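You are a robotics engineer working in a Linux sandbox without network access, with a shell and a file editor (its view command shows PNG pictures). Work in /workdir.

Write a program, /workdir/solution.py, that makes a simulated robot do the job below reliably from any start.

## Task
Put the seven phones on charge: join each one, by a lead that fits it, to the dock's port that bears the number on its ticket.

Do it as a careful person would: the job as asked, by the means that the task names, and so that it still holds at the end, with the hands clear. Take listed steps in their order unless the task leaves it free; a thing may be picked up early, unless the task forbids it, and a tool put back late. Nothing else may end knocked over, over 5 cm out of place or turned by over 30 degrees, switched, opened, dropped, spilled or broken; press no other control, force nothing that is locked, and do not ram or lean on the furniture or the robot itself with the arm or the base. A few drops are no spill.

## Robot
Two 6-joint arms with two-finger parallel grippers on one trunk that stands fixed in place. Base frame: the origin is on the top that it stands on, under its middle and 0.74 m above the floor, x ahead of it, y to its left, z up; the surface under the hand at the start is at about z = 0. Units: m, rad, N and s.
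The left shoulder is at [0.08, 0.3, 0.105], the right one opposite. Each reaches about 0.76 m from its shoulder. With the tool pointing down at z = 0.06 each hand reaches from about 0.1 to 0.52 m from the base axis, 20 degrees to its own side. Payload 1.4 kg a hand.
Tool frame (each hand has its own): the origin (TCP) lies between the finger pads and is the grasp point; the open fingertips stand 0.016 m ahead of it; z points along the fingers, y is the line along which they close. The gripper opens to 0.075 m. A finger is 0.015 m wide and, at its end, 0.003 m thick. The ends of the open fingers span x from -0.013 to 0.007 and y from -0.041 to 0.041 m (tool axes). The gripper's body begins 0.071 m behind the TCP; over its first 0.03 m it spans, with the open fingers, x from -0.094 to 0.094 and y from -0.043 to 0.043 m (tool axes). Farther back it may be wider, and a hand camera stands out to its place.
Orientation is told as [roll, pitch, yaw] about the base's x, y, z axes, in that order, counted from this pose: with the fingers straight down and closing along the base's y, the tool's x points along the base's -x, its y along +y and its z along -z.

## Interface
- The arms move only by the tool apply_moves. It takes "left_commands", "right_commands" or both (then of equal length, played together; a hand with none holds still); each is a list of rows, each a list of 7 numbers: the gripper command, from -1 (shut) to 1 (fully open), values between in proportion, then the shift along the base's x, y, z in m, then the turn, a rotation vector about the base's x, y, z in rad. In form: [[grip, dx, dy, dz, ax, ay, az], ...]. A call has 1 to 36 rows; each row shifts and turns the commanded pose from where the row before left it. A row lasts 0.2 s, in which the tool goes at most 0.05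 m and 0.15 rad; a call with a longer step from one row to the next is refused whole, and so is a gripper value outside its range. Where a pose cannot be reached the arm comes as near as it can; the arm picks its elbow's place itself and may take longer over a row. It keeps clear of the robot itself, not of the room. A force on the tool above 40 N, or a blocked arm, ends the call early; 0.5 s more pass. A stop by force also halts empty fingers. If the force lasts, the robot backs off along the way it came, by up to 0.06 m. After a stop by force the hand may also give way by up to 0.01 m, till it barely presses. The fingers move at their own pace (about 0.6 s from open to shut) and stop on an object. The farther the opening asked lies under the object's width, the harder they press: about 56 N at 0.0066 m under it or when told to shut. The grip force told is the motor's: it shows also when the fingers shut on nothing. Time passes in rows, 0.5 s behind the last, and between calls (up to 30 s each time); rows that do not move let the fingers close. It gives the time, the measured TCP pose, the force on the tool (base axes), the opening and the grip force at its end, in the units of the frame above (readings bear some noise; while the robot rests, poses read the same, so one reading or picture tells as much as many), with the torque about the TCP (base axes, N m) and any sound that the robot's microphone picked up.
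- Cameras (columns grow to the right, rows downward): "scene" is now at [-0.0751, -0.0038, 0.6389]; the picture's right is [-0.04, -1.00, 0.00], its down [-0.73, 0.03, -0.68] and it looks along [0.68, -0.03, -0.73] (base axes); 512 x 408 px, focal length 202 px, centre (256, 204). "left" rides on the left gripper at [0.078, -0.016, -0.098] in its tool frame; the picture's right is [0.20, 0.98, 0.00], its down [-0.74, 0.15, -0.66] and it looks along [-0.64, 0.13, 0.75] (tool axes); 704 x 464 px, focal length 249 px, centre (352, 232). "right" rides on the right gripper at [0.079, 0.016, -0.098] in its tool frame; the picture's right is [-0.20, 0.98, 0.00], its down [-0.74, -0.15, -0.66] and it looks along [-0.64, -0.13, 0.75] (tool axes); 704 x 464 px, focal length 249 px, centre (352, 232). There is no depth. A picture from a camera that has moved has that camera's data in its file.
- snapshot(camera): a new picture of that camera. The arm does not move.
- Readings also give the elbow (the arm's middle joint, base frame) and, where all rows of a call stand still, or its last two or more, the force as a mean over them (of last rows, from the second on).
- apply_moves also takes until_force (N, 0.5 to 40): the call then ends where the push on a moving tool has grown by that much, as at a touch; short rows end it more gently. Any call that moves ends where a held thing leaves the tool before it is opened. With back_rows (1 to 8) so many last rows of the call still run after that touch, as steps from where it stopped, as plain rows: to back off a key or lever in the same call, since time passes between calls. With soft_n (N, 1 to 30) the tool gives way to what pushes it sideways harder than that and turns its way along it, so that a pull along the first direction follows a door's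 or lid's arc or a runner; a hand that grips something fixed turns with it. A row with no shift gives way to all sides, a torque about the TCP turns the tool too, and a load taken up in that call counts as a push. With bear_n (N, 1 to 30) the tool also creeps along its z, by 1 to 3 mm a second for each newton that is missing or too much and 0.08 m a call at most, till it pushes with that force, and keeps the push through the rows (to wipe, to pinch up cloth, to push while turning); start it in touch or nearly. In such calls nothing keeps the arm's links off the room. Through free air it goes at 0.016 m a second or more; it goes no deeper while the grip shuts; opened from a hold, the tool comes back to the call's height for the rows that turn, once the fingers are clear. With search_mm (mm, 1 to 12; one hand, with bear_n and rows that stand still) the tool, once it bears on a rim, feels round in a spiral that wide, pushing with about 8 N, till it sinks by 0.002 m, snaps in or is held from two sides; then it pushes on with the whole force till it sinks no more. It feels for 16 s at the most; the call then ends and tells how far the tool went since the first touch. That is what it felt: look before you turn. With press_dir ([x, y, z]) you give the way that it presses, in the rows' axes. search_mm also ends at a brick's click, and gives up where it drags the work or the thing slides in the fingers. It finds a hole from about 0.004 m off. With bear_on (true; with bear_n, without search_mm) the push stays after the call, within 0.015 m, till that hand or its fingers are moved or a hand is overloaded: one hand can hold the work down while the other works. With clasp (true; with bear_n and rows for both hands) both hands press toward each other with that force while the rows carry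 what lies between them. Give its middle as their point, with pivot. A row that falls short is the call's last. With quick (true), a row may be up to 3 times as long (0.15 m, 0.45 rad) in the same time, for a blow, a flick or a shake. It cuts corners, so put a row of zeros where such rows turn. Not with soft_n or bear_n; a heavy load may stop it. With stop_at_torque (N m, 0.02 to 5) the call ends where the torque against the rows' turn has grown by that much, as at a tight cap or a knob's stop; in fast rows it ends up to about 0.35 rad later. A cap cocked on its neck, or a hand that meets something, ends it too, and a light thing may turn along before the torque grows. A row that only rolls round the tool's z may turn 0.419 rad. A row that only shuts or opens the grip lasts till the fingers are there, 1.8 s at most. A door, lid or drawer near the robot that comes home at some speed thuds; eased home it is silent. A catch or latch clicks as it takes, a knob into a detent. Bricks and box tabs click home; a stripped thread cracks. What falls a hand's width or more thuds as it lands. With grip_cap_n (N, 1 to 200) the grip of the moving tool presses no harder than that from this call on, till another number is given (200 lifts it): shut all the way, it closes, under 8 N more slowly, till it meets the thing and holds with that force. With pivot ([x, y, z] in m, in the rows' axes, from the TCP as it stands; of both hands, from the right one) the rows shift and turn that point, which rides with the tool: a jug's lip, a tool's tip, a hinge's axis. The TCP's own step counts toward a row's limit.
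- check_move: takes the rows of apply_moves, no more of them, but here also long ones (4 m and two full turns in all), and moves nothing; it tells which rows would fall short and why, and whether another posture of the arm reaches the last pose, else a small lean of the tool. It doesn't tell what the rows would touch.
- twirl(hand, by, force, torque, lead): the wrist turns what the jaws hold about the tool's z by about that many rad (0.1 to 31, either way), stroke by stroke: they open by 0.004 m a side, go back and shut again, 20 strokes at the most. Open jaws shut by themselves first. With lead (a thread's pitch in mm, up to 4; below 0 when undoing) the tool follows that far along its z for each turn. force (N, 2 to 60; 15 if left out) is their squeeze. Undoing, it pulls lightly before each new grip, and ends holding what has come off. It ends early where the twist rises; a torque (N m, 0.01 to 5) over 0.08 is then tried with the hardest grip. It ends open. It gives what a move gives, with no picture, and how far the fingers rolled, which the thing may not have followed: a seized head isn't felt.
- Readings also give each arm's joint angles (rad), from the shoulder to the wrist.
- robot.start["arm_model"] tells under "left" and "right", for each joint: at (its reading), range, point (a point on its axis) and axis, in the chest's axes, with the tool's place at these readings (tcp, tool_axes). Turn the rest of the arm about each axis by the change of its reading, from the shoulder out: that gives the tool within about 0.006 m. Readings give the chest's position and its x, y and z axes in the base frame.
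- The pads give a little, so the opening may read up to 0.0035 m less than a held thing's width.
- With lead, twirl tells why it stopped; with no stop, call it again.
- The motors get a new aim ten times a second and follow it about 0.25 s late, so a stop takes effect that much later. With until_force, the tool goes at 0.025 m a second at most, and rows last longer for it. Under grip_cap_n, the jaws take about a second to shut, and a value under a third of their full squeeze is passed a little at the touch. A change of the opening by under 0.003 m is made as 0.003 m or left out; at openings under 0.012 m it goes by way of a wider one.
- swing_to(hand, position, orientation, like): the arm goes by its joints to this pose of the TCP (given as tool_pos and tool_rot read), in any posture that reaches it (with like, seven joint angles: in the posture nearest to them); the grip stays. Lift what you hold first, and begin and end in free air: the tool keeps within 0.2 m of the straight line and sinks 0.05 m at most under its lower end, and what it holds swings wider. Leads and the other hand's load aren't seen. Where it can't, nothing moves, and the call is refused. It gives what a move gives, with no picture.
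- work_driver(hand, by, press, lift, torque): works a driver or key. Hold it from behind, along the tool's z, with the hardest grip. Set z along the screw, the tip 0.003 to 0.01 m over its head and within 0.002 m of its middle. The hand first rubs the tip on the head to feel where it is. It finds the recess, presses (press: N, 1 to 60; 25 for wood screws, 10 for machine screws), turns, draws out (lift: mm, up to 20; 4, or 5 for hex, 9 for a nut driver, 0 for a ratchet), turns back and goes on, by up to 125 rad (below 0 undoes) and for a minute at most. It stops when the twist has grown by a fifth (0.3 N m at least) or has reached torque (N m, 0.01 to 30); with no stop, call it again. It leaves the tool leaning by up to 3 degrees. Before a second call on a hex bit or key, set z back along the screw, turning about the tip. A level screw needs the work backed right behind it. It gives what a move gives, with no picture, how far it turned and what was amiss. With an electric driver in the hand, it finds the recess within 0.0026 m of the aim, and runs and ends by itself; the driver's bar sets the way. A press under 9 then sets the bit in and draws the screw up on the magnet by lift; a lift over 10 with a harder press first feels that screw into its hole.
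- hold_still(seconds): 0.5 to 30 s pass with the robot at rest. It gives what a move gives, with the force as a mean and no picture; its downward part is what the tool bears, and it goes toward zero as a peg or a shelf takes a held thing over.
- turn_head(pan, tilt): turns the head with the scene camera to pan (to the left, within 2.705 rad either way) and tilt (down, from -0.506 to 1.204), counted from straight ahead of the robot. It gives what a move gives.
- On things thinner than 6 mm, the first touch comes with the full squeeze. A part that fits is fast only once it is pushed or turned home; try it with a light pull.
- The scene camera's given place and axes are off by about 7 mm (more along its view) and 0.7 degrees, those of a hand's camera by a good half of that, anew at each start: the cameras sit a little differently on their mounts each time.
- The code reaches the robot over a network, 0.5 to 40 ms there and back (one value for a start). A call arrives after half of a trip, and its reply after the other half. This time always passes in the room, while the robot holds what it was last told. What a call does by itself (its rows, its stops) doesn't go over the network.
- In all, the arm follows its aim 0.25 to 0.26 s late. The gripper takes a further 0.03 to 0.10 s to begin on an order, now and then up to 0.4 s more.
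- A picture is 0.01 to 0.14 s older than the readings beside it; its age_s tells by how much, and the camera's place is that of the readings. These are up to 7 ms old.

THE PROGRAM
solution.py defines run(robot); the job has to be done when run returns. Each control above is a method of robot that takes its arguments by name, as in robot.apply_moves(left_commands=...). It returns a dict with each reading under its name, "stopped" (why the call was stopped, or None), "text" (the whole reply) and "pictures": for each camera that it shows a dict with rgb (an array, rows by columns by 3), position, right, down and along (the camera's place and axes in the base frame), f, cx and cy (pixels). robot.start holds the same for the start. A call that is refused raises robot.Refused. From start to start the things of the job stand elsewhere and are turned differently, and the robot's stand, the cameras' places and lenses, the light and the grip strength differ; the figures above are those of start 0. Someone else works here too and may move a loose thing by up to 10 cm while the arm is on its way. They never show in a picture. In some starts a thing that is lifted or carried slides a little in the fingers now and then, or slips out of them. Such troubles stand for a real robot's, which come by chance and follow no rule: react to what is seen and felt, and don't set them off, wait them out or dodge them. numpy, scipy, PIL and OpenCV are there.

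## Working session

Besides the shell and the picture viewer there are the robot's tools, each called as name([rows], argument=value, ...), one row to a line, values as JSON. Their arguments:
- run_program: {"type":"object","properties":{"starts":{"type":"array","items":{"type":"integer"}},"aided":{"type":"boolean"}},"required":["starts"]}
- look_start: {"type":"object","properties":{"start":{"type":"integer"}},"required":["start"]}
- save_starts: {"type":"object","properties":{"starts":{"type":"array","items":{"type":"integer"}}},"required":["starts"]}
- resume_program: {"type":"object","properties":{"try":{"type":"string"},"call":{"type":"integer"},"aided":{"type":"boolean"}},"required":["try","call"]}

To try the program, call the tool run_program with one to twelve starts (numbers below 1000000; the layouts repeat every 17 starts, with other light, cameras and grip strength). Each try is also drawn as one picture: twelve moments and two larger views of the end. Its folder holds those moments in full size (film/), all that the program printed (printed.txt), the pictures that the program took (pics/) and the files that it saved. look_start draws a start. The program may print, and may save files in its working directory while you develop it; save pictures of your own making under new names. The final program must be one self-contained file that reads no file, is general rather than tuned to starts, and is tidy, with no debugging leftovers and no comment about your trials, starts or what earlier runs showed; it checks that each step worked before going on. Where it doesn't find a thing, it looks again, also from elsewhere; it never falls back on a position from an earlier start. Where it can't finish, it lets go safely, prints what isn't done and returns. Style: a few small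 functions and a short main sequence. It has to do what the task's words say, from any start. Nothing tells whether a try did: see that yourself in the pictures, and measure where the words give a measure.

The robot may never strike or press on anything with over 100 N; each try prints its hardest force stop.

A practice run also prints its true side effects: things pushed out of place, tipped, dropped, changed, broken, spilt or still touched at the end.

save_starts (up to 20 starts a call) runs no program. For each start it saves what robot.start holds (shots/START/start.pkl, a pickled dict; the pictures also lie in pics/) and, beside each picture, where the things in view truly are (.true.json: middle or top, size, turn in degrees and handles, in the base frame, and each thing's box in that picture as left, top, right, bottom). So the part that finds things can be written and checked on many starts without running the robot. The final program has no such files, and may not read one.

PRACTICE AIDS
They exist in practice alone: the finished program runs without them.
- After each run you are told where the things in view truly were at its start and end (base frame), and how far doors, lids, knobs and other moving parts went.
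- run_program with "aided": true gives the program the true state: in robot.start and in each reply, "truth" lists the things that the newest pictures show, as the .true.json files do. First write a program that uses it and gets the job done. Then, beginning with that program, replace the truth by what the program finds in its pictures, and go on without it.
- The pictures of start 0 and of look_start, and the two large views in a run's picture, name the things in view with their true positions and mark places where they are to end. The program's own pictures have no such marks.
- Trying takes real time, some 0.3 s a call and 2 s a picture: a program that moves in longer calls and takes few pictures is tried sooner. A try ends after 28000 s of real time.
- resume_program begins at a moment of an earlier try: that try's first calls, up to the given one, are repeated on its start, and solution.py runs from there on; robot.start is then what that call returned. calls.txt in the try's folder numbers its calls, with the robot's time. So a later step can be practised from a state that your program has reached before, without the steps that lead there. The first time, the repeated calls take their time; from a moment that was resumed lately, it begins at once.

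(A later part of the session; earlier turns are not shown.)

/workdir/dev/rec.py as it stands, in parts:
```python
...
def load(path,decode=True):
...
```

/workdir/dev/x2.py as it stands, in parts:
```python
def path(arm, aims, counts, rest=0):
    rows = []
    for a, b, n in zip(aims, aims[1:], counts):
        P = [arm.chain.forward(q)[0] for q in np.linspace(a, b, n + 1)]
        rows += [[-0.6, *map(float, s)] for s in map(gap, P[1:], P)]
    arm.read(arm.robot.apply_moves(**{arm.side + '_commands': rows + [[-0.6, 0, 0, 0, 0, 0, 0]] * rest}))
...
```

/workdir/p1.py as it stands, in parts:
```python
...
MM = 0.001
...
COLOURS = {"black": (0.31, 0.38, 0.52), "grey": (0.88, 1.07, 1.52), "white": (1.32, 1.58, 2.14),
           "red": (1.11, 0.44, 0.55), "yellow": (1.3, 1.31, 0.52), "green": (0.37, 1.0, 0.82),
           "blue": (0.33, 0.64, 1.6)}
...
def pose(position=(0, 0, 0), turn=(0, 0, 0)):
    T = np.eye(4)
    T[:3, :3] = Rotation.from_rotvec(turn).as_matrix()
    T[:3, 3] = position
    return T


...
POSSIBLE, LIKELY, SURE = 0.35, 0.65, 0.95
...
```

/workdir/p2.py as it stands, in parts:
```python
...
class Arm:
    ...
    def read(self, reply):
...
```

```bash
cd /workdir; sed -n 420,700p p2.py; cat dev/trail.py; cat build.sh
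```

```text
        return arm

    def arm_near(self, y):
        return self.arms[int(y + self.dock.pose[1, 3] < 0)]

    def take_in(self, view):
        """Note where the view shows loose plugs better than they were known."""
        for y, kind in self.dock.filled.items():
            view.hide(place(inv(view.camera) @ socket_pose(kind, y), corners(-KINDS[kind].length, 0, *KINDS[kind][1:3])))
        wanted = {colour: ["wide"] * (not self.wide[colour].seated) + ["slim", "round"] * (not self.small[colour].seated)
                  for colour in COLOURS}
        for seen in TableMap(view).sightings(wanted):
            plug = (self.wide if seen.kind == "wide" else self.small)[seen.colour]
            note("    saw", seen.colour, seen.kind, flat(seen.pose), round(seen.roundness), round(seen.quality, 2), off(seen))  # dev
            if seen.quality > SURE:
                plug.weigh_shape(seen.roundness, (1 + abs((inv(seen.pose) @ view.camera)[1, 3]) / 0.02) ** -2)
            if seen.quality > plug.quality:
                plug.quality, plug.pose, plug.cable, plug.room = seen.quality, seen.pose, seen.cable, seen.room

    def overlook(self, x, y):
        arm = self.use(self.arm_near(y))
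        arm.opening = FULL_OPENING
        arm.travel(hand_at((np.clip(x, -0.23, -0.11), np.clip(y, -0.42, 0.42), TRAVEL_Z)))
        return arm.look()

    def sweep(self, x):
        """Views all along the dock, from which the cameras also learn their places on the hands."""
        views = []
        for arm in self.arms:
            shots, arm.opening = [], FULL_OPENING
            for y in np.linspace(0.29 * arm.sign, 0.03 * arm.sign - self.dock.pose[1, 3], 4):
                self.use(arm).travel(hand_at((x, y, TRAVEL_Z)))
                shots.append(arm.snapshot())
            if arm.mount is arm.given_mount:
                arm.calibrate(shots)
            views += map(arm.locate, shots[::-1])
        return views

    def survey(self):
        """Find the dock, read its sockets and tickets and find the leads; looks again from elsewhere if need be."""
        for x in (-0.17, -0.13, -0.21):
            for arm in self.arms:
                arm.park()
            scene = View(self.robot.snapshot(camera="scene")["pictures"]["scene"], 1)
            self.dock.pose = find_dock(scene, self.dock.edges())
            views = self.sweep(x)
            correction = miscount(views, self.dock.edges())
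            self.dock.pose = self.dock.pose @ inv(correction)
            note("dock", flat(self.dock.pose), correction[1, 3])  # dev
            for view in views:
                view.camera = correction @ view.camera
            kinds = [read_socket(views, y) for y in PHONE_Y]
            self.ports = read_tickets(views, kinds) if all(kinds) else None
            note(kinds, self.ports)  # dev
            if self.ports is not None:
                self.dock.kinds = kinds
                for view in views:
                    self.take_in(view)
                return True
        return False

    def assign(self):
        """Give each phone a lead that fits it and lies near its port; leads that are plugged in stay."""
        cost = np.zeros((len(COLOURS), len(PHONE_Y)))
        for row, wide, small in zip(cost, self.wide.values(), self.small.values()):
            row -= small.roundness / small.weight * (np.array(self.dock.kinds) == "round")
            for plug, ys in ((wide, self.ports), (small, PHONE_Y)):
                if plug.seated:
                    row += 1e6 * abs(ys - plug.lane)
                elif plug.pose is not None:
                    row += (self.ports - plug.pose[1, 3]) ** 2
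        for colour, phone in zip(COLOURS, linear_sum_assignment(cost)[1]):
            self.small[colour].kind = self.dock.kinds[phone]
            self.small[colour].socket = socket_pose(self.dock.kinds[phone], PHONE_Y[phone])
            self.wide[colour].socket = socket_pose("wide", self.ports[phone])

    def find(self, plug):
        """Look for the plug from several sides of where it last lay, and failing that all over the table."""
        for other in self.loose():
            other.quality = LIKELY
        for sweep_x in (-0.14, -0.22):
            if plug.pose is not None:
                plug.quality = POSSIBLE
                for offset in np.roll([(-0.04, 0), (-0.04, 0.05), (-0.04, -0.05), (-0.09, 0.015)], -(plug.tries // 3), 0):
                    self.take_in(view := self.overlook(*plug.pose[:2, 3] + offset))
                    if plug.quality > SURE and abs(plug.pose - view.camera)[1, 3] < 0.1:
                        break
                if plug.quality > (LIKELY if sweep_x > -0.2 else POSSIBLE):
                    return True
            note("  sweep for", plug.colour, plug.kind, plug.quality)  # dev
            for view in self.sweep(sweep_x):
                self.take_in(view)
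        return False

    def drawback(self, plug, grasp):
        """How poor a hold is: it should have room, spare the hanging leads and serve to plug in."""
        hard, soft = self.dock.clearance(place(grasp.hand(0), grasp.arm.outline(grasp.width + 0.011)))
        room = plug.room(grasp.spot[:3, 3]) - max(grasp.width, 0.012) / 2
        crowding = 2 * max(0, 5 - room / MM) + 0.5 * max(0, 3 - soft / MM) + 100 * (hard < 3 * MM)
        oddness = 4 * (not grasp.can_insert()) + 50 * grasp.back + 3 * abs(grasp.yaw) - 2 * grasp.tilt
        return crowding + oddness + (grasp.arm is not self.arm_near((plug.pose[1, 3] + plug.lane) / 2))

    def choose_grasp(self, plug):
        """The best hold within reach; after misses, chance has more and more say."""
        length, width = KINDS[plug.kind][:2]
        spots = [(plug.pose @ shift(0.003 - length), length - 0.003, width)]
        spots += [(plug.cable[step], length + 0.005 * step, CABLE) for step in range(4, 16, 2)]
        grasps = [Grasp(arm, *spot, yaw, tilt) for arm, spot, yaw, tilt
                  in product(self.arms, spots, (0, 0.4, -0.4, np.pi), (UPRIGHT, 0.45, 0.1))]
        drawbacks = np.array([self.drawback(plug, grasp) for grasp in grasps])
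        chance = self.random.uniform(0, 5 * min(plug.misses, 3), len(grasps))
        for index in np.argsort(drawbacks + chance)[:(drawbacks < 80).sum()]:
            grasp, hand = grasps[index], grasps[index].hand(0)
            if grasp.arm.reaches(hand) and grasp.arm.reaches(grasp.arm.raised(hand)):
                note("  drawback", drawbacks[index].round(1), "room", round(1e3 * float(plug.room(grasp.spot[:3, 3]) - grasp.width / 2)))  # dev
                return grasp
        return None

    def pick(self, plug, grasp):
        """Take the hold; gives the plug's pose in the tool's frame. The fingers come down shut, so that no hanging
        lead gets between them, open as far as there is room, and spread if they come to stand on something."""
        arm = self.use(grasp.arm)
        opening = np.clip(2 * plug.room(grasp.spot[:3, 3]) - 0.008, max(grasp.width + 0.007, 0.013), grasp.width + 0.013)
        arm.opening = 0
        arm.travel(grasp.hand(0.045))
        arm.look()
        arm.move(grasp.hand(0.016), pace=0.01)
        arm.grip(float(opening))
        arm.look()
        arm.move(grasp.hand(0.011), grasp.hand(0), pace=0.003, rest=0)
        for again in range(3):
            arm.look()
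            note("  down", show(gap(arm.tool(), grasp.hand(0))))  # dev
            if arm.tip()[2] < 0.0042:
                break
            if again == 1:
                arm.grip(arm.opening + 0.008)
            arm.move(grasp.hand(-0.001), pace=0.003, rest=0)
        arm.grip(0, 200 if grasp.on_body() else 5)
        arm.look()
        lying = pose((*grasp.spot[:2, 3], KINDS[plug.kind].height / 2), (0, 0, heading(grasp.spot) + grasp.yaw))
        held = inv(arm.tool() @ DOWN) @ lying @ shift(grasp.back)
        note("  held", show(gap(held, np.eye(4))), "width", arm.width, "tip z", arm.tip()[2].round(4))  # dev
        return DOWN @ pose(held[:3, 3] * (1, 0, 1), turn_of(held) * (0, 1, 0))

    def rank(self, plug):
        """The order of work: from left to right, a phone's end soon after its dock end. Leads whose ends have to
        cross far come last, as their loops cover much; a plug that keeps failing waits for the rest."""
        port, phone = self.wide[plug.colour].lane, self.small[plug.colour].lane
        if phone - port > PITCH:
            return plug.tries // 5, 1, port, plug.kind != "wide"
        return plug.tries // 5, 0, -port if plug.kind == "wide" else -min(phone, port - 0.7 * PITCH)

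    def in_the_way(self, plug):
        """The loose plugs that this one's lead would cover once it is in."""
        return [other for other in self.loose() if other is not plug and other.pose is not None
                and other.moves < 4 and abs(other.middle()[1] - plug.lane) < 0.03]

    def free_spots(self, plug, y, near):
        """Places for the plug now at y to lie: bare, and off the leads that hang or will hang before its turn."""
        spots = grid(span(-80, -125, 15), y + span(-132, 132, 4)).reshape(-1, 2)
        room = plug.room(spots[:, None] + grid(span(-20, 20, 10), 0)).min(1)
        costs = np.maximum(0, 4 - room / 0.005) + norm(spots - (-0.08, near), axis=1) / 0.06 + 9 * (abs(spots[:, 1]) > 0.362)
        costs += [0.5 * len(self.dock.leads_between(y, to)) for to in spots[:, 1]]
        for other in self.plugs:
            weight = 1 if other.seated or other is self.next_plug() else 0.3 * (self.rank(other) < self.rank(plug))
            costs += weight * (other is not plug) * np.maximum(0, 7 - abs(spots[:, 1] - other.lane) / 0.006)
        return spots[np.argsort(costs)[:60]]

    def lay_down(self, plug, grasp, near, on_edge):
        """Put what the hand holds on a free spot, pointing at the dock if it can; a plug on its edge is tipped over."""
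        arm = grasp.arm
        yaws = np.array([1.4, 1.1, 0.8]) * -np.sign(heading(plug.pose)) if grasp.yaw > 1 else [0]
        lean = pose(turn=(0.65 * on_edge * self.random.choice((-1, 1)), 0, 0))
        hands = (shift(x + 0.015 - grasp.back, y, 0.004) @ lean @ hand_at((0, 0, 0), yaw, grasp.tilt - 0.2 * on_edge)
                 for x, y in self.free_spots(plug, arm.tip()[1], near) for yaw in yaws)
        hand = next(filter(arm.reaches, hands), grasp.hand(0.004))
        note("  lay", flat(hand @ shift(z=0.016) @ DOWN), "edge" * int(on_edge))  # dev
        ferry(arm, shift(z=0.014) @ hand)
        arm.move(shift(z=hand[2, 3] - arm.tool()[2, 3]) @ arm.tool(), pace=0.004)

    def handle(self, plug, insert):
        """Pick the plug up and put it into its socket, or else on a better place."""
        grasp = self.choose_grasp(plug)
        note("==", plug.colour, plug.kind, "try" if insert else "park", plug.tries, flat(plug.pose), "to", flat(plug.socket), "q%.2f" % plug.quality, grasp and (grasp.arm.side, round(grasp.yaw, 1), grasp.tilt, round(grasp.back * 1000), grasp.on_body()))  # dev
        if not grasp:
            return
        arm, held = grasp.arm, self.pick(plug, grasp)
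        if grasp.on_body() and plug.kind != "wide" and (holds(arm, "round") or holds(arm, "slim")):
            plug.weigh_shape(100 if holds(arm, "round") else -100, 3)
            self.assign()
        firm = holds(arm, plug.kind) if grasp.on_body() else 0.4 * MM < arm.width < CABLE
        on_edge = grasp.on_body() and not firm and abs(arm.width + 1.1 * MM - KINDS[plug.kind].height) < 0.7 * MM
        plug.misses = 0 if firm else plug.misses + 1
        ready = insert and firm and grasp.can_insert() and arm.tip()[2] < 0.0058 and arm.reaches(plug.socket @ inv(held))
        if ready and plug_in(arm, held, plug):
            plug.seated, self.dock.filled[plug.lane] = True, plug.kind
            note("SEATED", plug.colour, plug.kind)  # dev
        elif firm or on_edge:
            self.lay_down(plug, grasp, np.clip(plug.lane, *arm.tip()[1] + insert * np.array([-0.06, 0.06])), on_edge)
            plug.pose = pose(arm.tip() + (grasp.back, 0, 0))
        let_go(arm)

    def connect(self, plug):
        """One step toward getting the plug in: clear its lane of another plug, or try it."""
        blocker = next(iter(self.in_the_way(plug)), None)
        focus(blocker or plug)  # dev
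        found = self.find(blocker or plug)
        if not found: note("==", (blocker or plug).colour, (blocker or plug).kind, "notfound")  # dev
        self.assign()
        if blocker:
            blocker.moves += 1
            if found and blocker in self.in_the_way(plug):
                self.handle(blocker, False)
        elif not self.in_the_way(plug):
            if found:
                self.handle(plug, True)
            elif plug.checks:
                self.check(plug)
            plug.tries += 1
        self.doubt(plug)

    def doubt(self, plug):
        """Work on this plug may have loosened its neighbours."""
        for other in self.plugs:
            other.checked &= abs(other.lane - plug.lane) > 0.2

    def check(self, plug):
        arm = self.use(self.arm_near(plug.lane))
        arm.heard.clear()
        focus(plug); note("== check", plug.colour, plug.kind)  # dev
        plug.seated = press_home(arm, plug)
        let_go(arm)
        if "pop" in arm.heard:
            self.doubt(plug)
        plug.checked, plug.checks = plug.seated, plug.checks + 1
        self.dock.filled[plug.lane] = plug.kind
        if not plug.seated:
            note("MISSING")  # dev
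            del self.dock.filled[plug.lane]
            plug.pose = shift(-0.08, plug.lane)

    def next_plug(self):
        return min((plug for plug in self.loose() if plug.tries < 12), default=None, key=self.rank)

    def next_check(self):
        return next((plug for plug in self.plugs if plug.seated and not plug.checked and plug.checks < 5), None)


def run(robot):
    robot = recorded(robot)  # dev
    job = Job(robot)
    if job.survey():
        job.assign()
        while plug := job.next_plug() or job.next_check():
            (job.check if plug.seated else job.connect)(plug)
            if G["t"] > BUDGET: break  # dev
    for y in (0.264, 0.088, -0.088, -0.264): job.overlook(-0.13, y)  # dev
    for arm in job.arms:
        arm.park()
    for plug in job.loose():
        print(f"Not done: the {plug.kind} plug of the {plug.colour} lead is not in.")
    note("END", 14 - len(job.loose()), "\n" * 3000)  # dev


import os, sys, pickle, time  # dev
sys.path.insert(0, '/workdir/dev')
from rec import Rec
np.set_printoptions(suppress=True, linewidth=220, precision=1)
G = {}
def recorded(robot):
    G['r'] = Rec(robot); G['f'] = open('views.pkl', 'wb'); G['t'] = 0; G['d'] = []
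    return G['r']
def note(*a):
    if 'r' not in G: return
    print(G['r'].n, f"{G['t']:.0f}s", *[' '.join(str(x).split()).replace('[ ', '[').replace(' ]', ']') if isinstance(x, np.ndarray) else x for x in a], flush=True)
def show(d): return np.r_[d[:3] * 1000, np.degrees(d[3:])]
def flat(T): return np.rint(np.r_[T[:2, 3] * 1000, np.degrees(heading(T))]).astype(int)
def keep(arm, view):
    if 'f' in G: pickle.dump((G['r'].n, arm.side, view.angles, view.camera, arm.mount, arm.width, arm.bias), G['f']); G['f'].flush()
def focus(plug): G['plug'] = plug
def truth_of(colour, wide):
    for t in G['r'].last.get('truth') or []:
        w = t['name'].split()
        if w[-1] == 'plug' and w[0] == colour and (w[1] == 'wide') == wide:
            k = KINDS[w[1]]
            return pose(t['centre'], (0, 0, np.radians(t['yaw'] + 90))) @ pose(turn=(0, np.radians(90 - t['tilt']), 0)) @ shift((k.length - k.pin) / 2)
def true_dock(): return shift(0.4582, np.median(G['d'] or [0]))
def off(seen):
    T = truth_of(seen.colour, seen.kind == 'wide') if 'r' in G else None
    if T is None: return ''
    if 'plug' not in G: G['d'].append(T[1, 3] - seen.pose[1, 3])
    d = inv(T) @ true_dock() @ seen.pose
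    return np.r_[d[:2, 3] * 1000, np.degrees(heading(d))]
def true_gap(mouth):
    p = G['plug']; T = truth_of(p.colour, p.kind == 'wide')
    return None if T is None else show(gap(inv(true_dock()) @ T @ shift(KINDS[p.kind].pin), mouth))
def restore(robot, d, n):
    import re
    robot = recorded(robot); first = pickle.load(open(f'/workdir/runs/{d}/log.pkl', 'rb'))[2]
    for p in first['pictures'].values(): p['rgb'] = cv2.imdecode(p['png'], 1)[..., ::-1]
    robot.start = first; job = Job(robot); r = robot.hold_still(seconds=0.5)
    for arm in job.arms: arm.read(r)
    text = open(f'/workdir/runs/{d}/printed.txt').read()
    x, y, a = map(float, re.search(r'dock \[(.*?)\]', text).group(1).split()); job.dock.pose = pose((x * MM, y * MM, 0), (0, 0, 0.025 * round(np.radians(a) / 0.025)))
    job.dock.kinds = ['slim', 'slim', 'round', 'slim', 'slim', 'round', 'slim']; job.ports = PORT_Y[[1, 0, 4, 2, 6, 5, 7]]
    G['d'] = [round((y + 10) / 100) * 0.1 - 0.0103]
    with open(f'/workdir/runs/{d}/views.pkl', 'rb') as f:
        while True:
            try: r = pickle.load(f)
            except Exception: break
            if r[0] <= n:
                arm = job.arms[r[1] == 'right']; arm.mount, arm.bias = r[4], r[6]; arm.doubt = np.diag([0.005] * 6 + [0.002] * 3) ** 2
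    for arm in job.arms: arm.opening = 0 if arm.width < 0.016 else arm.width
    h = [l for l in text.split('\n') if ' held ' in l and int(l.split()[0]) <= n]
    if h:
        v = np.array(re.search(r'\[(.*?)\]', h[-1]).group(1).split(), float); G['held'] = DOWN @ pose(v[:3] * (MM, 0, MM), (0, np.radians(v[4]), 0))
    return robot, job
BUDGET = 1300
def force_now(arm): return np.array(G['F'][arm.side + '_wrist_force'])
def true_held(arm, held):
    p = G['plug']; T = truth_of(p.colour, p.kind == 'wide')
    return None if T is None else show(gap(inv(arm.tool() @ held) @ inv(true_dock()) @ T, np.eye(4)))
def extra(r):
    G['F'] = r; G['t'] = r['t']
    return [] if r['t'] == 0 else [l for l in r['text'].split('\n') if not l.startswith(('t:', 'left_', 'right_', 'chest', 'head', 'left joints', 'right joints', 'stops so'))]

def probe(t, plug):
    y = 0.016 if plug.kind == 'wide' else 0.013
    slow = [t.at(x, y) for x in MM * np.array([-20, -6, -4, -3, -2, -1, 0, 1, 2])]
    fast = [t.at(x, y) for x in MM * np.array([-20, -3, 0, 2])]
    s = t.strain(0.012, 0, 0); out = []
    t.go(t.at(-0.02, y), t.at(-0.006, y))
    out.append(t.go(t.at(-0.026, y), t.at(-0.006, y)))
    out.append(t.go(*slow))
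    out.append(t.go(slow[-1] + s))
    out.append(t.go(*fast, fast[-1] + s))
    note('  probe', plug.kind, t.arm.side, *[show(o - (0, y, 0, 0, 0, 0))[[0, 1, 2, 4]] for o in out])
    t.go(t.at(-0.026), t.at(-0.006))
cd /workdir
if [ "$1" = final ]; then cat p1.py p2.py | grep -v '# dev$' > solution.py; else cat p1.py p2.py dev/trail.py > solution.py; fi
python -c "import solution"
```

```bash
cd /workdir; ls; ls tmp dev; cat tmp/sum.py; cat tmp/tx.sh; cat tmp/ps.py; cat dev/lg.py
```

```text
build.sh
dev
p1.py
p2.py
pics
runs
shots
solution.py
start0
tmp
dev:
__pycache__
ed.py
exp.py
kin.py
lg.py
rec.py
trail.py
vis.py
x1.py
x2.py
x3.py
x4.py
x5.py

tmp:
a.png
an.py
an2.py
b.png
cal1.pkl
cal1.py
cal2.py
cal3.py
cal4.py
cal5.pkl
cal5.py
cal6.pkl
cal6.py
cal7.py
col.py
exp2.py
fing.py
fr.py
fr2.py
hand0.png
hand1.png
hand2.png
lay17.py
m.py
mont.py
mont2.py
nose.pkl
ortho.py
over.pkl
p.sh
p1_018.py
p1_020.py
p1_v1.py
p2_018.py
p2_020.py
p2_v1.py
pk.py
pl.py
pnp.py
ps.py
r2.py
reach.py
rm.py
scene0.png
scene1.png
scene2.png
seat.py
side.py
sight.pkl
sum.py
t1.pkl
t1.py
t2.py
t3.py
t4.py
t5.py
t6.py
t7.pkl
t7.py
t8.py
tips.py
tips2.py
tm.py
top.py
tx.sh
u1.py
u2.py
u3.pkl
u3.py
u4.py
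u5.py
u6.py
u7.py
u8.py
u9.py
v1.py
v2.pkl
v2.py
v3.py
v4.py
w1.py
w2.py
w3.py
w4.py
w5.py
w6.py
w7.py
w8.py
w9.py
xy.pkl
z.py
import re,sys,glob,numpy as np
def arrs(l): return [np.array(x.replace(',',' ').split(),float) for x in re.findall(r'\[([-\d\. ,e]+)\]',l)]
quiet='-q' in sys.argv
for d in sorted(sum([glob.glob(f'runs/{a}' if 'start' in a else f'runs/{a}_start*') for a in sys.argv[1:] if a[0]!='-'],[]),key=lambda d:int(d.split('start')[1])):
    T=open(d+'/printed.txt').read(); out=[]; prev=None
    for m,part in zip(re.findall(r'(\d+) \d+s == ',T),T.split(' == ')[1:]):
        L=part.split('\n'); w=L[0].split(); a=arrs(L[0]); body=True
        if w[0]=='check': s='c'+w[1][:4]+w[2][0].upper()
        else:
            s=f"{w[0][:4]}{w[1][0].upper()}"
            if not a: s+=' NOTFOUND'
            else:
                s+='(%d,%d,%d)'%tuple(a[0])+'P'*(w[2]=='park')
                if L[0].endswith('None'): s+='NOGRASP'
                else:
                    g=re.sub(r"np\.\w+\(|[()' ]",'',L[0][L[0].index("('"):]).split(','); body='True' in g[4]
                    s+=('' if body else 'tug'+g[3])+('' if float(g[1])==0 else 'y'+g[1])+('' if g[2]=='0.72' else 't'+g[2])
        for l in L:
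            if ' held [' in l:
                wd=float(l.split('width')[1].split()[0])*1e3; z=float(l.split('tip z')[1].split()[0])*1e3
                if z>4.8 or (abs(wd-{'w':14.8,'s':11.2,'r':8}[w[1][0]])>.35 if body else not .4<wd<3.8): s+=f' w{wd:.1f}z{z:.1f}'
            if ' nose ' in l and abs(float(l.split()[3])-1)>1.6: t=arrs(l); s+=' n'+l.split()[3]+(f'/t{t[0][2]:.1f}' if t else '')
            if ' lag ' in l and np.linalg.norm(arrs(l)[0][:3])>20: s+=' LAG%d'%np.linalg.norm(arrs(l)[0][:3])
            if '!!' in l and ('heard: snap' not in l or w[0]=='check' or 'pop' in l): s+=' !'+l.split()[0]+('blk' if 'blocked' in l else 'reach' if 'reach' in l else 'FORCE' if 'force' in l else 'left' if 'left the tool' in l else l.split('!!')[1][6:40].replace('heard: ','').strip())
            if ' lay ' in l: s+=' lay%d,%d'%tuple(arrs(l)[0][:2])
            for k in ('sweep','edge','sunk','MISSING'):
                if ' '+k in l: s+=' '+k.upper()
        s=re.sub(r'( !\d+reach| SWEEP){4,}',' STUCK',s)
        p=part.count(' peck '); s+=f' p{p}' if p>1 or p and 'SEATED' not in part else ''
        s+=' OK' if 'SEATED' in part else ''
        if quiet and re.fullmatch(r'\S+\)( p2)? OK',s): out.append(s.split('(')[0]+'+'); prev=None; continue
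        if re.fullmatch(r'c\S+',s): out.append('c+'); prev=None; continue
        k=re.sub(r'\(.*?\)','',s)
        if k==prev: out[-1]+='"'
        else: out.append(m+':'+s)
        prev=k
    e=re.search(r'(\d+ \d+s) END (\d+)',T)
    print(d[5:],e and f'END {e.group(2)} in {e.group(1)}',' | '.join(out).replace('+ | ','+ ').replace('c+ ','c').replace('c+','c'))
awk -v a=$2 -v b=$3 '$1>=a && $1<=b' runs/$1/printed.txt | grep -v -e '  look' -e ' saw ' | cut -c1-${4:-130}
import re,glob,sys,numpy as np,collections
def arrs(l): return [np.array(x.split(),float) for x in re.findall(r'\[([-\d\. e]+)\]',l)]
C=collections.defaultdict(collections.Counter); odd=[]; N=[]
for d in sum([sorted(glob.glob(f'runs/{a}_start*')) for a in sys.argv[1:]],[]):
    for part in open(d+'/printed.txt').read().split(' == ')[1:]:
        w=part.split(); k=w[1]
        ns=[l for l in part.split('\n') if ' nose ' in l]
        if ns and arrs(ns[0]): N.append((d[5:]+' '+w[0]+k[0],[float(l.split()[3]) for l in ns],arrs(ns[0])[0],part.count(' peck '),'SEATED' in part))
        for i,p in enumerate(part.split(' peck ')[1:]):
            gos=[l for l in p.split('\n') if ' go ' in l]
            if 'snap' in p.replace('without snap',''): C[k]['s%d'%p.split('snap')[0].count(' go ')]+=1
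            else:
                n=sum(int(l.split()[3])>30 for l in gos); tag='blk' if 'blocked' in p else 'f'
                if tag=='blk': n=p.split('blocked')[0].count(' go ')
                C[k][tag+str(n)]+=1
                if i<2 and '-v' in sys.argv: a=arrs(gos[0]); b=arrs(gos[min(n,len(gos)-1)]); odd.append(f"{d[9:]} {gos[0].split()[0]} {k} {tag}{n} {a[0][:3]} {b[0][:3]} "+(f'{a[1][[0,1,2,4]]} {b[1][:3]}' if len(a)>2 and len(b)>2 else ''))
for k in C: print(k,sorted(C[k].items()))
print(*odd,sep='\n')
for n in N:
    if abs(n[2][4])>3.5 or abs(n[1][-1]-.6)>1.5 or abs(n[2][0])>3: print(n[0],n[1],n[2][[0,2,4]],*n[3:])
print(len(N))
import sys,pickle; sys.path.insert(0,'/workdir/dev'); sys.path.insert(0,'/workdir')
from rec import load
import solution as S
from solution import *
class Log:
    def __init__(s,d):
        s.L=load(f'/workdir/runs/{d}/log.pkl',False); s.V={}; s.text=open(f'/workdir/runs/{d}/printed.txt').read().split('\n')
        with open(f'/workdir/runs/{d}/views.pkl','rb') as f:
            while True:
                try: r=pickle.load(f)
                except Exception: break
                s.V[r[0]]=r[1:]
    def view(s,n):
        side,q,cam,mount,w,bias=s.V[min((k for k in s.V if s.V[k][0] in s.L[n][2]["pictures"]),key=lambda k:abs(k-n))][:6]; p=dict(s.L[n][2]['pictures'][side]); p['rgb']=cv2.imdecode(p['png'],1)[...,::-1]
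        v=View(p); v.camera=cam; v.mount=mount; v.side=side; v.width=w; v.angles=q
        for f in fingers(w): v.hidden|=cv2.dilate(hull_mask(v.grey.shape,v.project(place(inv(mount),f))),disc(2))
        return v
    def true(s,n,colour,wide):
        for t in s.L[n][2].get('truth') or []:
            w=t['name'].split()
            if w[-1]=='plug' and w[0]==colour and (w[1]=='wide')==wide:
                k=KINDS[w[1]]
                return pose(t['centre'],(0,0,np.radians(t['yaw']+90)))@pose(turn=(0,np.radians(90-t['tilt']),0))@shift((k.length-k.pin)/2)
    def jobs(s):
        for part in '\n'.join(s.text).split(' == ')[1:]:
            L=part.split('\n'); yield L[0].split()[:2],L
def crop(v,centre,r=(40,35),k=4,txt=''):
    x,y=np.int32(centre); im=np.pad(v.rgb,((200,200),(200,200),(0,0)))[200+y-r[1]:200+y+r[1],200+x-r[0]:200+x+r[0]]
    im=cv2.resize(np.uint8(255*(im/255)**.7),None,fx=k,fy=k,interpolation=cv2.INTER_CUBIC)[...,::-1].copy()
    cv2.putText(im,txt,(3,14),0,.5,(0,255,255),1); return im
def sheet(tiles,c,out='/workdir/tmp/a.png'):
    tiles=list(tiles)
    while len(tiles)%c: tiles.append(tiles[0]*0)
    cv2.imwrite(out,np.vstack([np.hstack(tiles[i:i+c]) for i in range(0,len(tiles),c)]))
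```

```bash
cd /workdir; python tmp/sum.py 022 -q; python tmp/ps.py 022; cp p1.py tmp/p1_022.py; cp p2.py tmp/p2_022.py; cat tmp/top.py; cat tmp/w1.py
```

```text
022_start0 END 8 in 803 1400s 23:whitW(-142,254,-5) !36FORCE w14.8z5.6 p2 OK | 79:whitS(-138,193,-60)P lay-84,263"" | 136:redW(-58,203,15) !166blk p2 OK | 189:redS(-46,160,-10)P lay-84,133 | whitS+ 243:redS(-59,121,-32)y0.4 !278blk p2 OK | 301:greyW(-48,105,2)P lay-88,92 | blueW+ 357:blacW(-113,4,2)Ptug56 lay-121,42 | blueS+ yellW+ 451:yellR(-23,-211,0) SWEEP SWEEP OK | 538:greeS NOTFOUND SWEEP SWEEP"" | 694:greeS NOTFOUND | 702:greeW(-107,-268,-97)y0.4 n3.8 n3.5 n3.5 lay-88,-306 p7
022_start1 END 14 in 1033 1324s 23:whitS(-44,296,-30)P lay-84,178 | whitW+ 81:redS(-47,215,-13)P lay-84,133 | redW+ 136:whitS(-75,108,-55) w0.0z10.0 | 155:whitS(-65,115,-45)y0.4 w11.0z5.8 LAG30 lay-84,177 LAG25 | 183:redS(-28,188,-8)Py0.4 lay-84,131 | 200:whitS(-134,125,-77)tug62 lay-127,176 | 224:whitS(-69,150,-25) w11.0z5.2 LAG36 lay-114,147 LAG30 | whitS+ 287:redS(-33,156,-17)tug52 lay-117,262 | redS+ blueW+ 404:blacW(-125,26,30)Ptug46 lay-111,-43 | 423:blacW(-73,-28,0)P lay-88,-58 | blueS+ yellW+ yellR+ 556:greeS(-72,-297,10)P lay-84,-353 | greeW+ greeS+ 655:blacW(-69,-29,-2) !693blk OK | blacS+ 758:greyW(-149,110,40) w14.6z6.7 lay-88,74 LAG26 | 783:greyW(-134,108,30) LAG23 LAG24 LAG24 LAG26 lay-118,-43 | greyW+ greyR+ cccccccc
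022_start2 END 14 in 1015 1318s 23:whitW(-115,300,25) !37FORCE w14.7z5.2 OK | 71:whitS(-38,247,5)P lay-84,263 | redW+ whitS+ 178:redS(-88,108,-47) w6.2z3.4 lay-84,134 EDGE | 194:redS(-55,128,-23)y0.4 p2 OK | 246:greyW(-29,105,0)P lay-88,88 | 262:blueW(-86,38,8) n4.0/t0.2 n4.5/t0.2 n5.2/t-0.2 lay-88,131 | 287:blueW(-64,130,0) n3.3/t-0.6 OK | 339:blacS(-91,-19,-100)P lay-84,-42 | blueS+ yellW+ yellR+ 479:greeS(-58,-299,13)P lay-84,-352 | greeW+ greeS+ 583:blacW(-20,31,0)tug46 lay-111,-79 | 613:blacW(-66,-85,-40)tug46 lay-156,-55 | blacW+ blacS+ 719:greyW(-61,93,-2) p4 OK | 785:greyR(-34,76,47)y-0.4 !819reach OK | ccccccccccc
022_start4 END 12 in 1141 1317s 23:whitW(-144,267,0) !36FORCE p4 OK | 97:whitS(-134,222,-35)P lay-84,265 | redW+ 151:redS(-32,180,5)P lay-84,134 | whitS+ 208:redS(-58,124,-30)y0.4 !252blk p2 OK | blueW+ blueS+ 333:blacS(-55,-115,-22)P lay-114,-88 | 352:yellW(-127,-154,24) !382blk OK | 387:yellR(-76,-228,-43) !417blk OK | 422:greeS(-51,-282,7)P lay-84,-353 | greeW+ 486:greeS(-36,-371,-15) !520blk p2 OK | 543:blacW(-41,-77,-22) p3 OK | 603:blacS(-88,-96,60)y-0.4 w11.2z5.2 n2.8/t1.5 n2.8/t1.6 n2.8/t0.8 lay-84,-88 p7 | 717:blacS(-62,-83,37) w11.6z3.1 n3.3/t0.3 n3.3/t-1.0 n3.3/t-0.6 lay-84,-87 p7 | 831:blacS(-61,-86,28) n3.5/t-0.8 n3.5/t-0.8 n3.5/t-0.9 lay-84,-89 p7 | 927:blacS(-61,-89,17) w11.6z3.1 n3.8/t-0.5 n3.5/t-1.1 n3.8/t-0.3 lay-84,-87 p7 | 1037:blacS(-65,-86,32) w11.6z2.9 n5.2/t1.3 n5.2/t0.7 n5.2/t1.1 lay-84,-89 | greyW+ 1114:greyR(-22,47,35)tug52y-0.4 lay-117,78
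022_start6 END 14 in 1044 1284s 23:whitW(-127,216,5) LAG29 lay-88,299 LAG24 LAG27 | 50:whitW(-84,299,5) !84blk !106blk !132blk p3 OK | 137:whitS(-100,211,-38)P lay-129,177 LAG22 LAG35 | 163:redS(-52,183,-30)P lay-84,132 | 180:redW(-18,198,-50)tug46 lay-111,220 | 197:redW(-55,195,-37) !229blk OK | 234:redS(-94,169,-38)P lay-84,131 | whitS+ redS+ blueW+ blueS+ 413:blacS(-101,-107,-5)P lay-84,-95 | yellW+ yellR+ 510:greeS(-94,-299,5)P lay-84,-352 | greeW+ greeS+ blacW+ 655:blacS(-79,-92,53)y-0.4 p2 OK | greyW+ 754:greyR(-20,43,20)tug52 lay-117,78 | greyR+ ccc856:credW !868blk | cccccc970:credS !982blk | ccc
022_start9 END 12 in 942 1336s whitW+ 60:greyW(-24,201,-13)P lay-88,90 | 78:whitS(-54,231,-25)P lay-84,264" | 114:whitS(-53,241,-25)P lay-84,266 | 130:redW(-92,187,-17) !168blk p2 OK | 173:greyR(-35,162,2)P lay-129,78 | whitS+ 242:redS(-149,83,-53) w11.1z7.1 lay-84,133 LAG25 | redS+ 311:greyR(-52,101,-35)P lay-84,87 | blueW+ blueS+ 411:blacS(-22,-113,17)P lay-84,-50 | 428:yellR(-130,-101,17)P lay-84,-174 | 446:yellW(-110,-81,0) w15.2z4.9 LAG32 lay-88,-134 LAG24 LAG24 | 474:blacS(-20,-137,2)P w7.5z2.7 | 487:blacS(-21,-139,0)Py0.4 w7.4z3.5 | 502:yellW(-64,-130,-5) n-1.0 !528blk !544blk p2 OK | 549:yellR(-42,-193,-5) !577blk p2 OK | 600:greeS(-41,-296,-13)P lay-114,-265 | 617:greeW(-54,-253,-23) !647blk OK | 652:greeS(-29,-269,40) SWEEP OK | 723:blacW(-25,-131,8) w7.8z3.3 SWEEP | 774:blacW(-26,-128,10)tug46 lay-111,-220 | 796:blacW(-68,-224,-17) !823blk p2 OK | 846:blacS(-69,-61,47)y-0.4 !875blk OK | 880:greyW(-117,39,-83) LAG34 lay-88,-42 | 914:greyW(-83,-47,-40) w0.0z9.9
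022_start12 END 14 in 886 1075s redW+ 68:redS(-58,196,-30)P lay-84,178 | 84:whitW(-167,169,0) !97FORCE OK | redS+ whitS+ blueW+ 253:greyR(-95,2,-8)P lay-84,72 | 271:blueS(-13,33,-30)y0.4 OK | yellW+ yellR+ 386:greeS(-95,-309,-5)P lay-84,-351 | greeW+ greeS+ 487:blacW(-86,-50,-13) !523blk OK | blacS+ greyW+ greyR+ cc680:cwhitW !692blk | ccccccccccc
022_start16 END 14 in 972 1192s whitW+ 62:whitS(-117,221,-28)P lay-84,265 | redW+ 120:redS(-24,190,-10)P w11.1z5.0 lay-84,131 | whitS+ 177:redS(-66,110,-60)y0.4 w0.0z3.9 | redS+ 234:blueW(-100,39,5) w15.3z3.1 LAG22 LAG22 p4 OK | blueS+ yellW+ yellR+ 429:greeS(-57,-301,10)P lay-84,-352 | greeW+ greeS+ blacW+ 583:blacS(-81,-91,55)y-0.4 OK | greyW+ 676:greyR(-30,69,62)tug62y-0.4 lay-127,79 | greyR+ cccccccccccccc
wide [('blk2', 1), ('blk3', 1), ('blk4', 1), ('blk6', 1), ('blk7', 1), ('f2', 24), ('f3', 2), ('s4', 33), ('s5', 18), ('s9', 1)]
slim [('blk4', 2), ('f2', 27), ('f4', 3), ('f5', 2), ('f9', 3), ('s3', 1), ('s4', 22), ('s5', 10), ('s7', 2), ('s8', 2)]
round [('blk3', 1), ('s3', 3), ('s4', 9), ('s5', 1)]

022_start0 reds [1.0] [ 3.4 -0.3 -0.7] 2 True
022_start1 reds [0.5] [1.  0.1 9. ] 1 True
022_start1 blacks [1.2] [2.2 1.2 7.9] 2 True
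022_start12 whitew [2.5, 2.5, 2.5] [ 2.7  1.7 -1.7] 1 True
022_start12 blues [0.2] [ 3.9 -0.9  0.7] 1 True
022_start12 blacks [1.2] [0.7 0.5 7.1] 1 True
022_start16 blacks [1.2] [3.2 0.2 7.7] 1 True
022_start2 reds [1.0] [ 4.1 -0.   0.1] 2 True
022_start2 bluew [4.0, 4.5, 5.2] [ 0.1  0.2 -0. ] 0 False
022_start2 blackw [0.2] [-13.9  -6.8  -0.9] 1 True
022_start2 blacks [0.8] [-11.8  -5.6   0.6] 1 True
022_start2 greyr [0.8] [ 3.4 -0.8 -0.1] 1 True
022_start4 blacks [2.8, 2.8, 2.8] [ 5.5  1.5 11.2] 7 False
022_start4 blacks [3.3, 3.3, 3.3] [ 1.6  0.3 16.6] 7 False
022_start4 blacks [3.5, 3.5, 3.5] [ 1.9 -0.8 18. ] 7 False
022_start4 blacks [3.8, 3.5, 3.8] [ 0.8 -0.5 18.5] 7 False
022_start4 blacks [5.2, 5.2, 5.2] [ 3.3  1.3 17. ] 0 False
022_start6 whitew [1.2] [-0.7  0.8  6.2] 3 True
022_start6 blacks [1.5] [1.  1.4 8. ] 2 True
022_start9 blackw [1.0] [-13.4  -6.2  -0.8] 2 True
022_start9 blacks [1.0] [-7.3 -6.5  0.6] 1 True
79
"""top.py COLS RUNDIR:k,k ... : overlook views redrawn from above"""
import sys; sys.path.insert(0,'/workdir/dev')
from lg import *
tiles=[]
for a in sys.argv[2:]:
    d,sel=a.split(':'); lg=Log(d)
    ks=[k for k in range(1,len(lg.L)) if lg.L[k][0]=='snapshot' and k in lg.V and lg.V[k][2][2,3]>.17]
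    for k in map(int,sel.split(',')):
        k=ks[k] if k<0 else min(ks,key=lambda j:abs(j-k)); v=lg.view(k); x,y=v.camera[:2,3]
        at=v.pixels((0,y,0.004)+grid(span(20,-230,.9),span(170,-170,.9),0))
        im=np.uint8(255*(np.clip(sample(v.rgb,at),0,255)/255)**.7)[...,::-1].copy(); im[at[...,1]>464]=0
        cv2.putText(im,f'{d[4:]} {k} y{y*1e3:.0f}',(3,272),0,.5,(0,255,255),1); tiles.append(im)
sheet(tiles,int(sys.argv[1]))
import sys; sys.path.insert(0,'/workdir/dev')
from lg import *
tiles=[]; logs={}
for a in sys.argv[1:]:
    d,sel=a.split(':')
    if d not in logs: logs[d]=Log(d)
    lg=logs[d]
    ks=[k for k in range(1,len(lg.L)) if lg.L[k][0]=='snapshot']
    for k in map(int,sel.split(',')):
        k=ks[k] if k<0 else min(ks,key=lambda j:abs(j-k))
        v=lg.view(k); im=np.uint8(255*(v.rgb[110:]/255)**.7)[...,::-1].copy(); cv2.putText(im,f'{d} {k}',(3,14),0,.5,(0,255,255),1); tiles.append(im)
sheet(tiles,2)
```

```bash
cd /workdir; cat dev/rec.py; cat > tmp/dn.py <<'E'
import re,glob,sys,numpy as np
sys.path.insert(0,'dev')
from rec import load
def arrs(l): return [np.array(x.split(),float) for x in re.findall(r'\[([-\d\. e]+)\]',l)]
for d in sum([sorted(glob.glob(f'runs/{a}_start*')) for a in sys.argv[1:]],[]):
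    L=load(d+'/log.pkl',False); ok=[]
    for part in open(d+'/printed.txt').read().split(' == ')[1:]:
        ls=part.split('\n'); ds=[l for l in ls if ' down ' in l]; h=[l for l in ls if ' held [' in l]
        if not ds: continue
        side='left' if 'left' in ls[0] else 'right'
        f=lambda l:L[int(l.split()[0])-1][2].get(side+'_wrist_force',[0,0,0])[2]
        s=' '.join('%.1f/%.0f'%(arrs(l)[0][2],f(l)) for l in ds)
        z=float(h[0].split('tip z')[1])*1e3
        if len(ds)>1: print(d[9:],ds[0].split()[0],ls[0].split()[0][:3],arrs(ls[0])[0].astype(int),s,'-> z%.1f w%.1f'%(z,1e3*float(h[0].split('width')[1].split()[0])))
        else: ok.append(s)
    print('  once:',*ok)
E
python tmp/dn.py 022
```

```text
import pickle, time, numpy as np
class Rec:
    """Wraps the robot and logs every call, without pixels."""
    def __init__(s,robot):
        s._r=robot; s.start=robot.start; s.Refused=robot.Refused; s._f=open('log.pkl','wb'); s.n=0
        s._dump('start',{},robot.start)
    def _dump(s,name,k,r):
        rr={a:b for a,b in r.items() if a!='pictures'}
        rr['pictures']={c:{a:b for a,b in p.items() if a!='rgb'} for c,p in r.get('pictures',{}).items()}
        import cv2
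        for c,p in r.get('pictures',{}).items():
            rr['pictures'][c]['png']=cv2.imencode('.png',p['rgb'][...,::-1],[cv2.IMWRITE_PNG_COMPRESSION,1])[1]
        rr['wall']=time.time()
        pickle.dump((name,k,rr),s._f); s._f.flush()
    def __getattr__(s,name):
        def f(*a,**k):
            r=getattr(s._r,name)(*a,**k); s.n+=1; s._dump(name,k,r); s.last=r; return r
        return f
def load(path,decode=True):
    import cv2
    L=[]
    with open(path,'rb') as f:
        while True:
            try: L.append(pickle.load(f))
            except Exception: break
    if decode:
        for n,k,r in L:
            for c,p in r.get('pictures',{}).items():
                if 'png' in p: p['rgb']=np.ascontiguousarray(cv2.imdecode(p.pop('png'),1)[...,::-1])
    return L
start0 30 whi [-142  254   -5] 5.5/12 5.2/16 5.3/29 -> z5.6 w14.8
  once: 3.6/4 2.9/4 2.8/7 3.1/4 2.8/4 2.9/5 2.8/3 3.0/5 2.9/2 3.6/4 3.0/4 3.3/5 2.8/4 3.8/4
start1 143 whi [-75 108 -55] 9.9/2 9.4/7 9.1/9 -> z10.0 w0.0
start1 162 whi [-65 115 -45] 6.8/2 6.5/6 6.2/8 -> z5.8 w11.0
start1 231 whi [-69 150 -25] 6.0/2 5.4/6 5.0/8 -> z5.2 w11.0
start1 766 gre [-149  110   40] 7.5/4 7.2/6 6.6/10 -> z6.7 w14.6
start1 791 gre [-134  108   30] 4.5/6 4.4/5 4.4/11 -> z4.4 w14.9
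start1 861 gre [-87  40  82] 4.2/2 3.7/4 -> z3.5 w7.9
  once: 2.9/4 2.4/1 2.8/3 2.6/3 2.3/5 3.7/6 3.2/4 2.9/4 2.6/4 2.5/4 4.0/1 2.9/5 2.7/4 2.8/6 2.9/4 3.1/6 3.3/10 2.8/6 3.0/4 3.5/7 3.6/3
start12 91 whi [-167  169    0] 4.3/6 4.2/15 3.9/20 -> z4.3 w15.0
  once: 3.0/4 2.9/8 2.9/6 3.5/5 2.8/4 3.5/5 2.9/4 2.8/2 3.7/2 3.5/7 3.7/8 3.0/6 3.0/4 3.6/4 3.9/2 3.5/1
start16 241 blu [-100   39    5] 5.7/4 5.1/7 3.1/13 -> z3.1 w15.3
start16 683 gre [-30  69  62] 5.0/1 3.6/4 -> z3.5 w0.8
  once: 3.6/8 3.6/7 2.8/4 2.7/4 2.9/7 3.0/4 3.1/2 3.9/4 2.9/3 2.9/3 3.3/6 3.4/6 2.8/5 2.7/2 2.7/7 2.9/3 3.3/2
start2 30 whi [-115  300   25] 4.9/8 4.8/13 5.0/19 -> z5.2 w14.7
start2 141 whi [-28 226 -17] 4.1/4 3.0/8 -> z3.3 w11.2
  once: 3.1/6 3.5/9 3.3/5 3.0/4 2.9/4 3.2/1 3.1/1 3.3/2 3.4/3 3.8/4 3.6/3 3.3/6 3.3/7 2.9/6 3.1/2 3.7/3 3.0/4 3.5/5 3.3/7 3.2/3
start4 30 whi [-144  267    0] 4.5/10 4.3/19 4.4/26 -> z4.4 w14.9
start4 1121 gre [-22  47  35] 6.3/1 3.1/3 -> z3.3 w1.7
  once: 3.7/4 2.7/4 2.6/4 2.9/3 2.6/2 3.6/2 3.1/3 2.8/3 3.6/6 3.1/3 3.0/4 2.9/6 2.8/6 2.7/2 2.9/2 3.0/6 3.0/5 2.9/4 2.9/6 2.7/2
start6 30 whi [-127  216    5] 5.8/5 5.1/10 4.3/14 -> z3.2 w14.8
start6 144 whi [-100  211  -38] 5.6/6 5.0/9 4.4/12 -> z4.6 w11.1
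  once: 3.5/4 2.5/3 2.6/4 2.6/6 2.7/4 3.5/4 2.8/2 3.4/2 3.6/1 3.0/4 2.6/5 2.6/5 3.5/8 3.6/3 2.9/1 2.7/2 2.8/3 2.5/2 3.5/0 2.7/4
start9 250 red [-149   83  -53] 7.6/4 6.7/8 6.3/9 -> z7.1 w11.1
start9 453 yel [-110  -81    0] 6.0/4 5.1/9 4.7/12 -> z4.9 w15.2
start9 730 bla [ -25 -131    8] 8.1/7 5.4/10 4.9/12 -> z3.3 w7.8
start9 888 gre [-117   39  -83] 4.7/5 4.5/6 4.0/8 -> z4.3 w14.8
start9 921 gre [-83 -47 -40] 11.4/6 10.8/12 11.0/18 -> z9.9 w0.0
  once: 3.7/8 2.5/2 2.8/3 2.7/7 2.7/4 2.8/6 2.8/2 2.9/4 3.3/1 3.0/3 3.3/1 3.1/2 2.5/5 3.9/9 2.7/5 2.6/4 3.1/9 2.7/6 2.7/6 3.3/6 3.5/1 3.5/5 3.4/6 2.6/6
```

```bash
cd /workdir; ls runs | tr '\n' ' '; cat > tmp/rd.py <<'E'
import sys,glob,re; sys.path.insert(0,'dev')
from lg import *
import pickle
for d in sum([sorted(glob.glob(f'runs/{a}_start*')) for a in sys.argv[1:]],[]):
    V={}
    with open(d+'/views.pkl','rb') as f:
        seq=[]
        while True:
            try: r=pickle.load(f); seq.append(r)
            except Exception: break
    R={c:[0,1e-9] for c in COLOURS}; i=-1; out=[]; first=True
    for l in open(d+'/printed.txt'):
        if '  look ' in l: i+=1
        if ' saw ' in l and ' wide ' not in l:
            m=re.search(r'saw (\w+) (\w+) \[(.*?)\] (\S+) (\S+)',l); x,y,a=map(float,m.group(3).split())
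            if float(m.group(5))>SURE:
                T=pose((x*MM,y*MM,0),(0,0,np.radians(a))); w=(1+abs((inv(T)@seq[i][3])[1,3])/.02)**-2
                R[m.group(1)][0]+=w*float(m.group(4)); R[m.group(1)][1]+=w
        if ' == ' in l and 'check' not in l:
            v={c:a/b for c,(a,b) in R.items()}
            if first: print(d[5:],' '.join('%s %d/%.2f'%(c[:3],v[c],R[c][1]) for c in v),end=' '); first=False
            out.append(min(v['grey'],v['yellow'])-max(v[c] for c in v if c not in('grey','yellow')))
    print('margin',round(out[0]),round(min(out)))
E
python tmp/rd.py 020 021 022; grep ' == ' runs/022_start9/printed.txt | sed -n 14,17p
```

```text
002_start1 003_start0 004_start0 004_start12 004_start13 004_start9 005_start0 007_start0 007_start13 007_start9 008_start0 008_start12 008_start13 008_start9 009_start0 010_start0 010_start12 010_start13 010_start9 011_start0 011_start12 011_start13 011_start9 012_start13 013_start13 014_start13 015_start0 015_start12 015_start13 015_start9 016_start0 016_start9 017_start0 018_start1 018_start2 018_start3 018_start4 018_start5 018_start6 018_start7 018_start8 019_start2 019_start5 019_start8 020_start1 020_start10 020_start11 020_start2 020_start3 020_start4 020_start5 020_start6 020_start7 020_start8 021_start11 022_start0 022_start1 022_start12 022_start16 022_start2 022_start4 022_start6 022_start9 020_start1 bla -35/0.08 gre 32/0.06 whi -51/0.00 red -33/0.00 yel 9/0.02 gre -26/0.22 blu -15/0.06 margin 26 26
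020_start10 bla -13/0.09 gre 41/0.01 whi -53/0.02 red -31/0.01 yel 30/0.08 gre -24/0.14 blu -28/0.07 margin 44 44
020_start11 bla -48/0.03 gre 25/0.01 whi -59/0.01 red -41/0.00 yel 31/0.09 gre -53/0.90 blu -37/0.03 margin 63 54
020_start2 bla -37/0.02 gre 28/0.01 whi -57/0.01 red -35/0.01 yel 36/0.07 gre -30/0.19 blu -22/0.03 margin 51 32
020_start3 bla -17/0.07 gre 16/0.01 whi -45/0.00 red -49/0.01 yel 32/0.18 gre -14/0.30 blu -21/0.05 margin 31 20
020_start4 bla -36/0.05 gre 25/0.02 whi -53/0.01 red -48/0.01 yel 25/3.31 gre -36/0.40 blu -29/0.10 margin 55 45
020_start5 bla -34/0.28 gre 31/0.03 whi -45/0.01 red -30/0.00 yel 53/0.08 gre -37/0.52 blu -4/0.03 margin 36 36
020_start6 bla -46/0.07 gre 26/0.02 whi -47/0.01 red -44/0.01 yel 0/0.00 gre -45/0.51 blu -51/0.02 margin 45 45
020_start7 bla -28/0.23 gre 35/0.02 whi -46/0.01 red -48/0.01 yel 35/0.37 gre -42/0.92 blu -22/0.09 margin 57 57
020_start8 bla -44/0.12 gre 23/0.03 whi -49/0.01 red -41/0.01 yel 26/1.35 gre -32/0.10 blu -25/0.02 margin 49 46
411 589s == black slim park 0 [-22 -113 17] to [-13 -88 0] q1.21 ('right', 0, 0.72, 19, True)
428 610s == yellow round park 0 [-130 -101 17] to [-13 -176 0] q1.16 ('right', 0, 0.72, 19, True)
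446 631s == yellow wide try 0 [-110 -81 0] to [0 -132 0] q1.19 ('right', 0, 0.72, 23, True)
474 663s == black slim park 0 [-20 -137 2] to [-13 -88 0] q1.25 ('right', 0, 0.72, 19, True)Traceback (most recent call last):
  File "/workdir/tmp/rd.py", line 6, in <module>
    with open(d+'/views.pkl','rb') as f:
         ~~~~^^^^^^^^^^^^^^^^^^^^^
FileNotFoundError: [Errno 2] No such file or directory: 'runs/021_start11/views.pkl'
```

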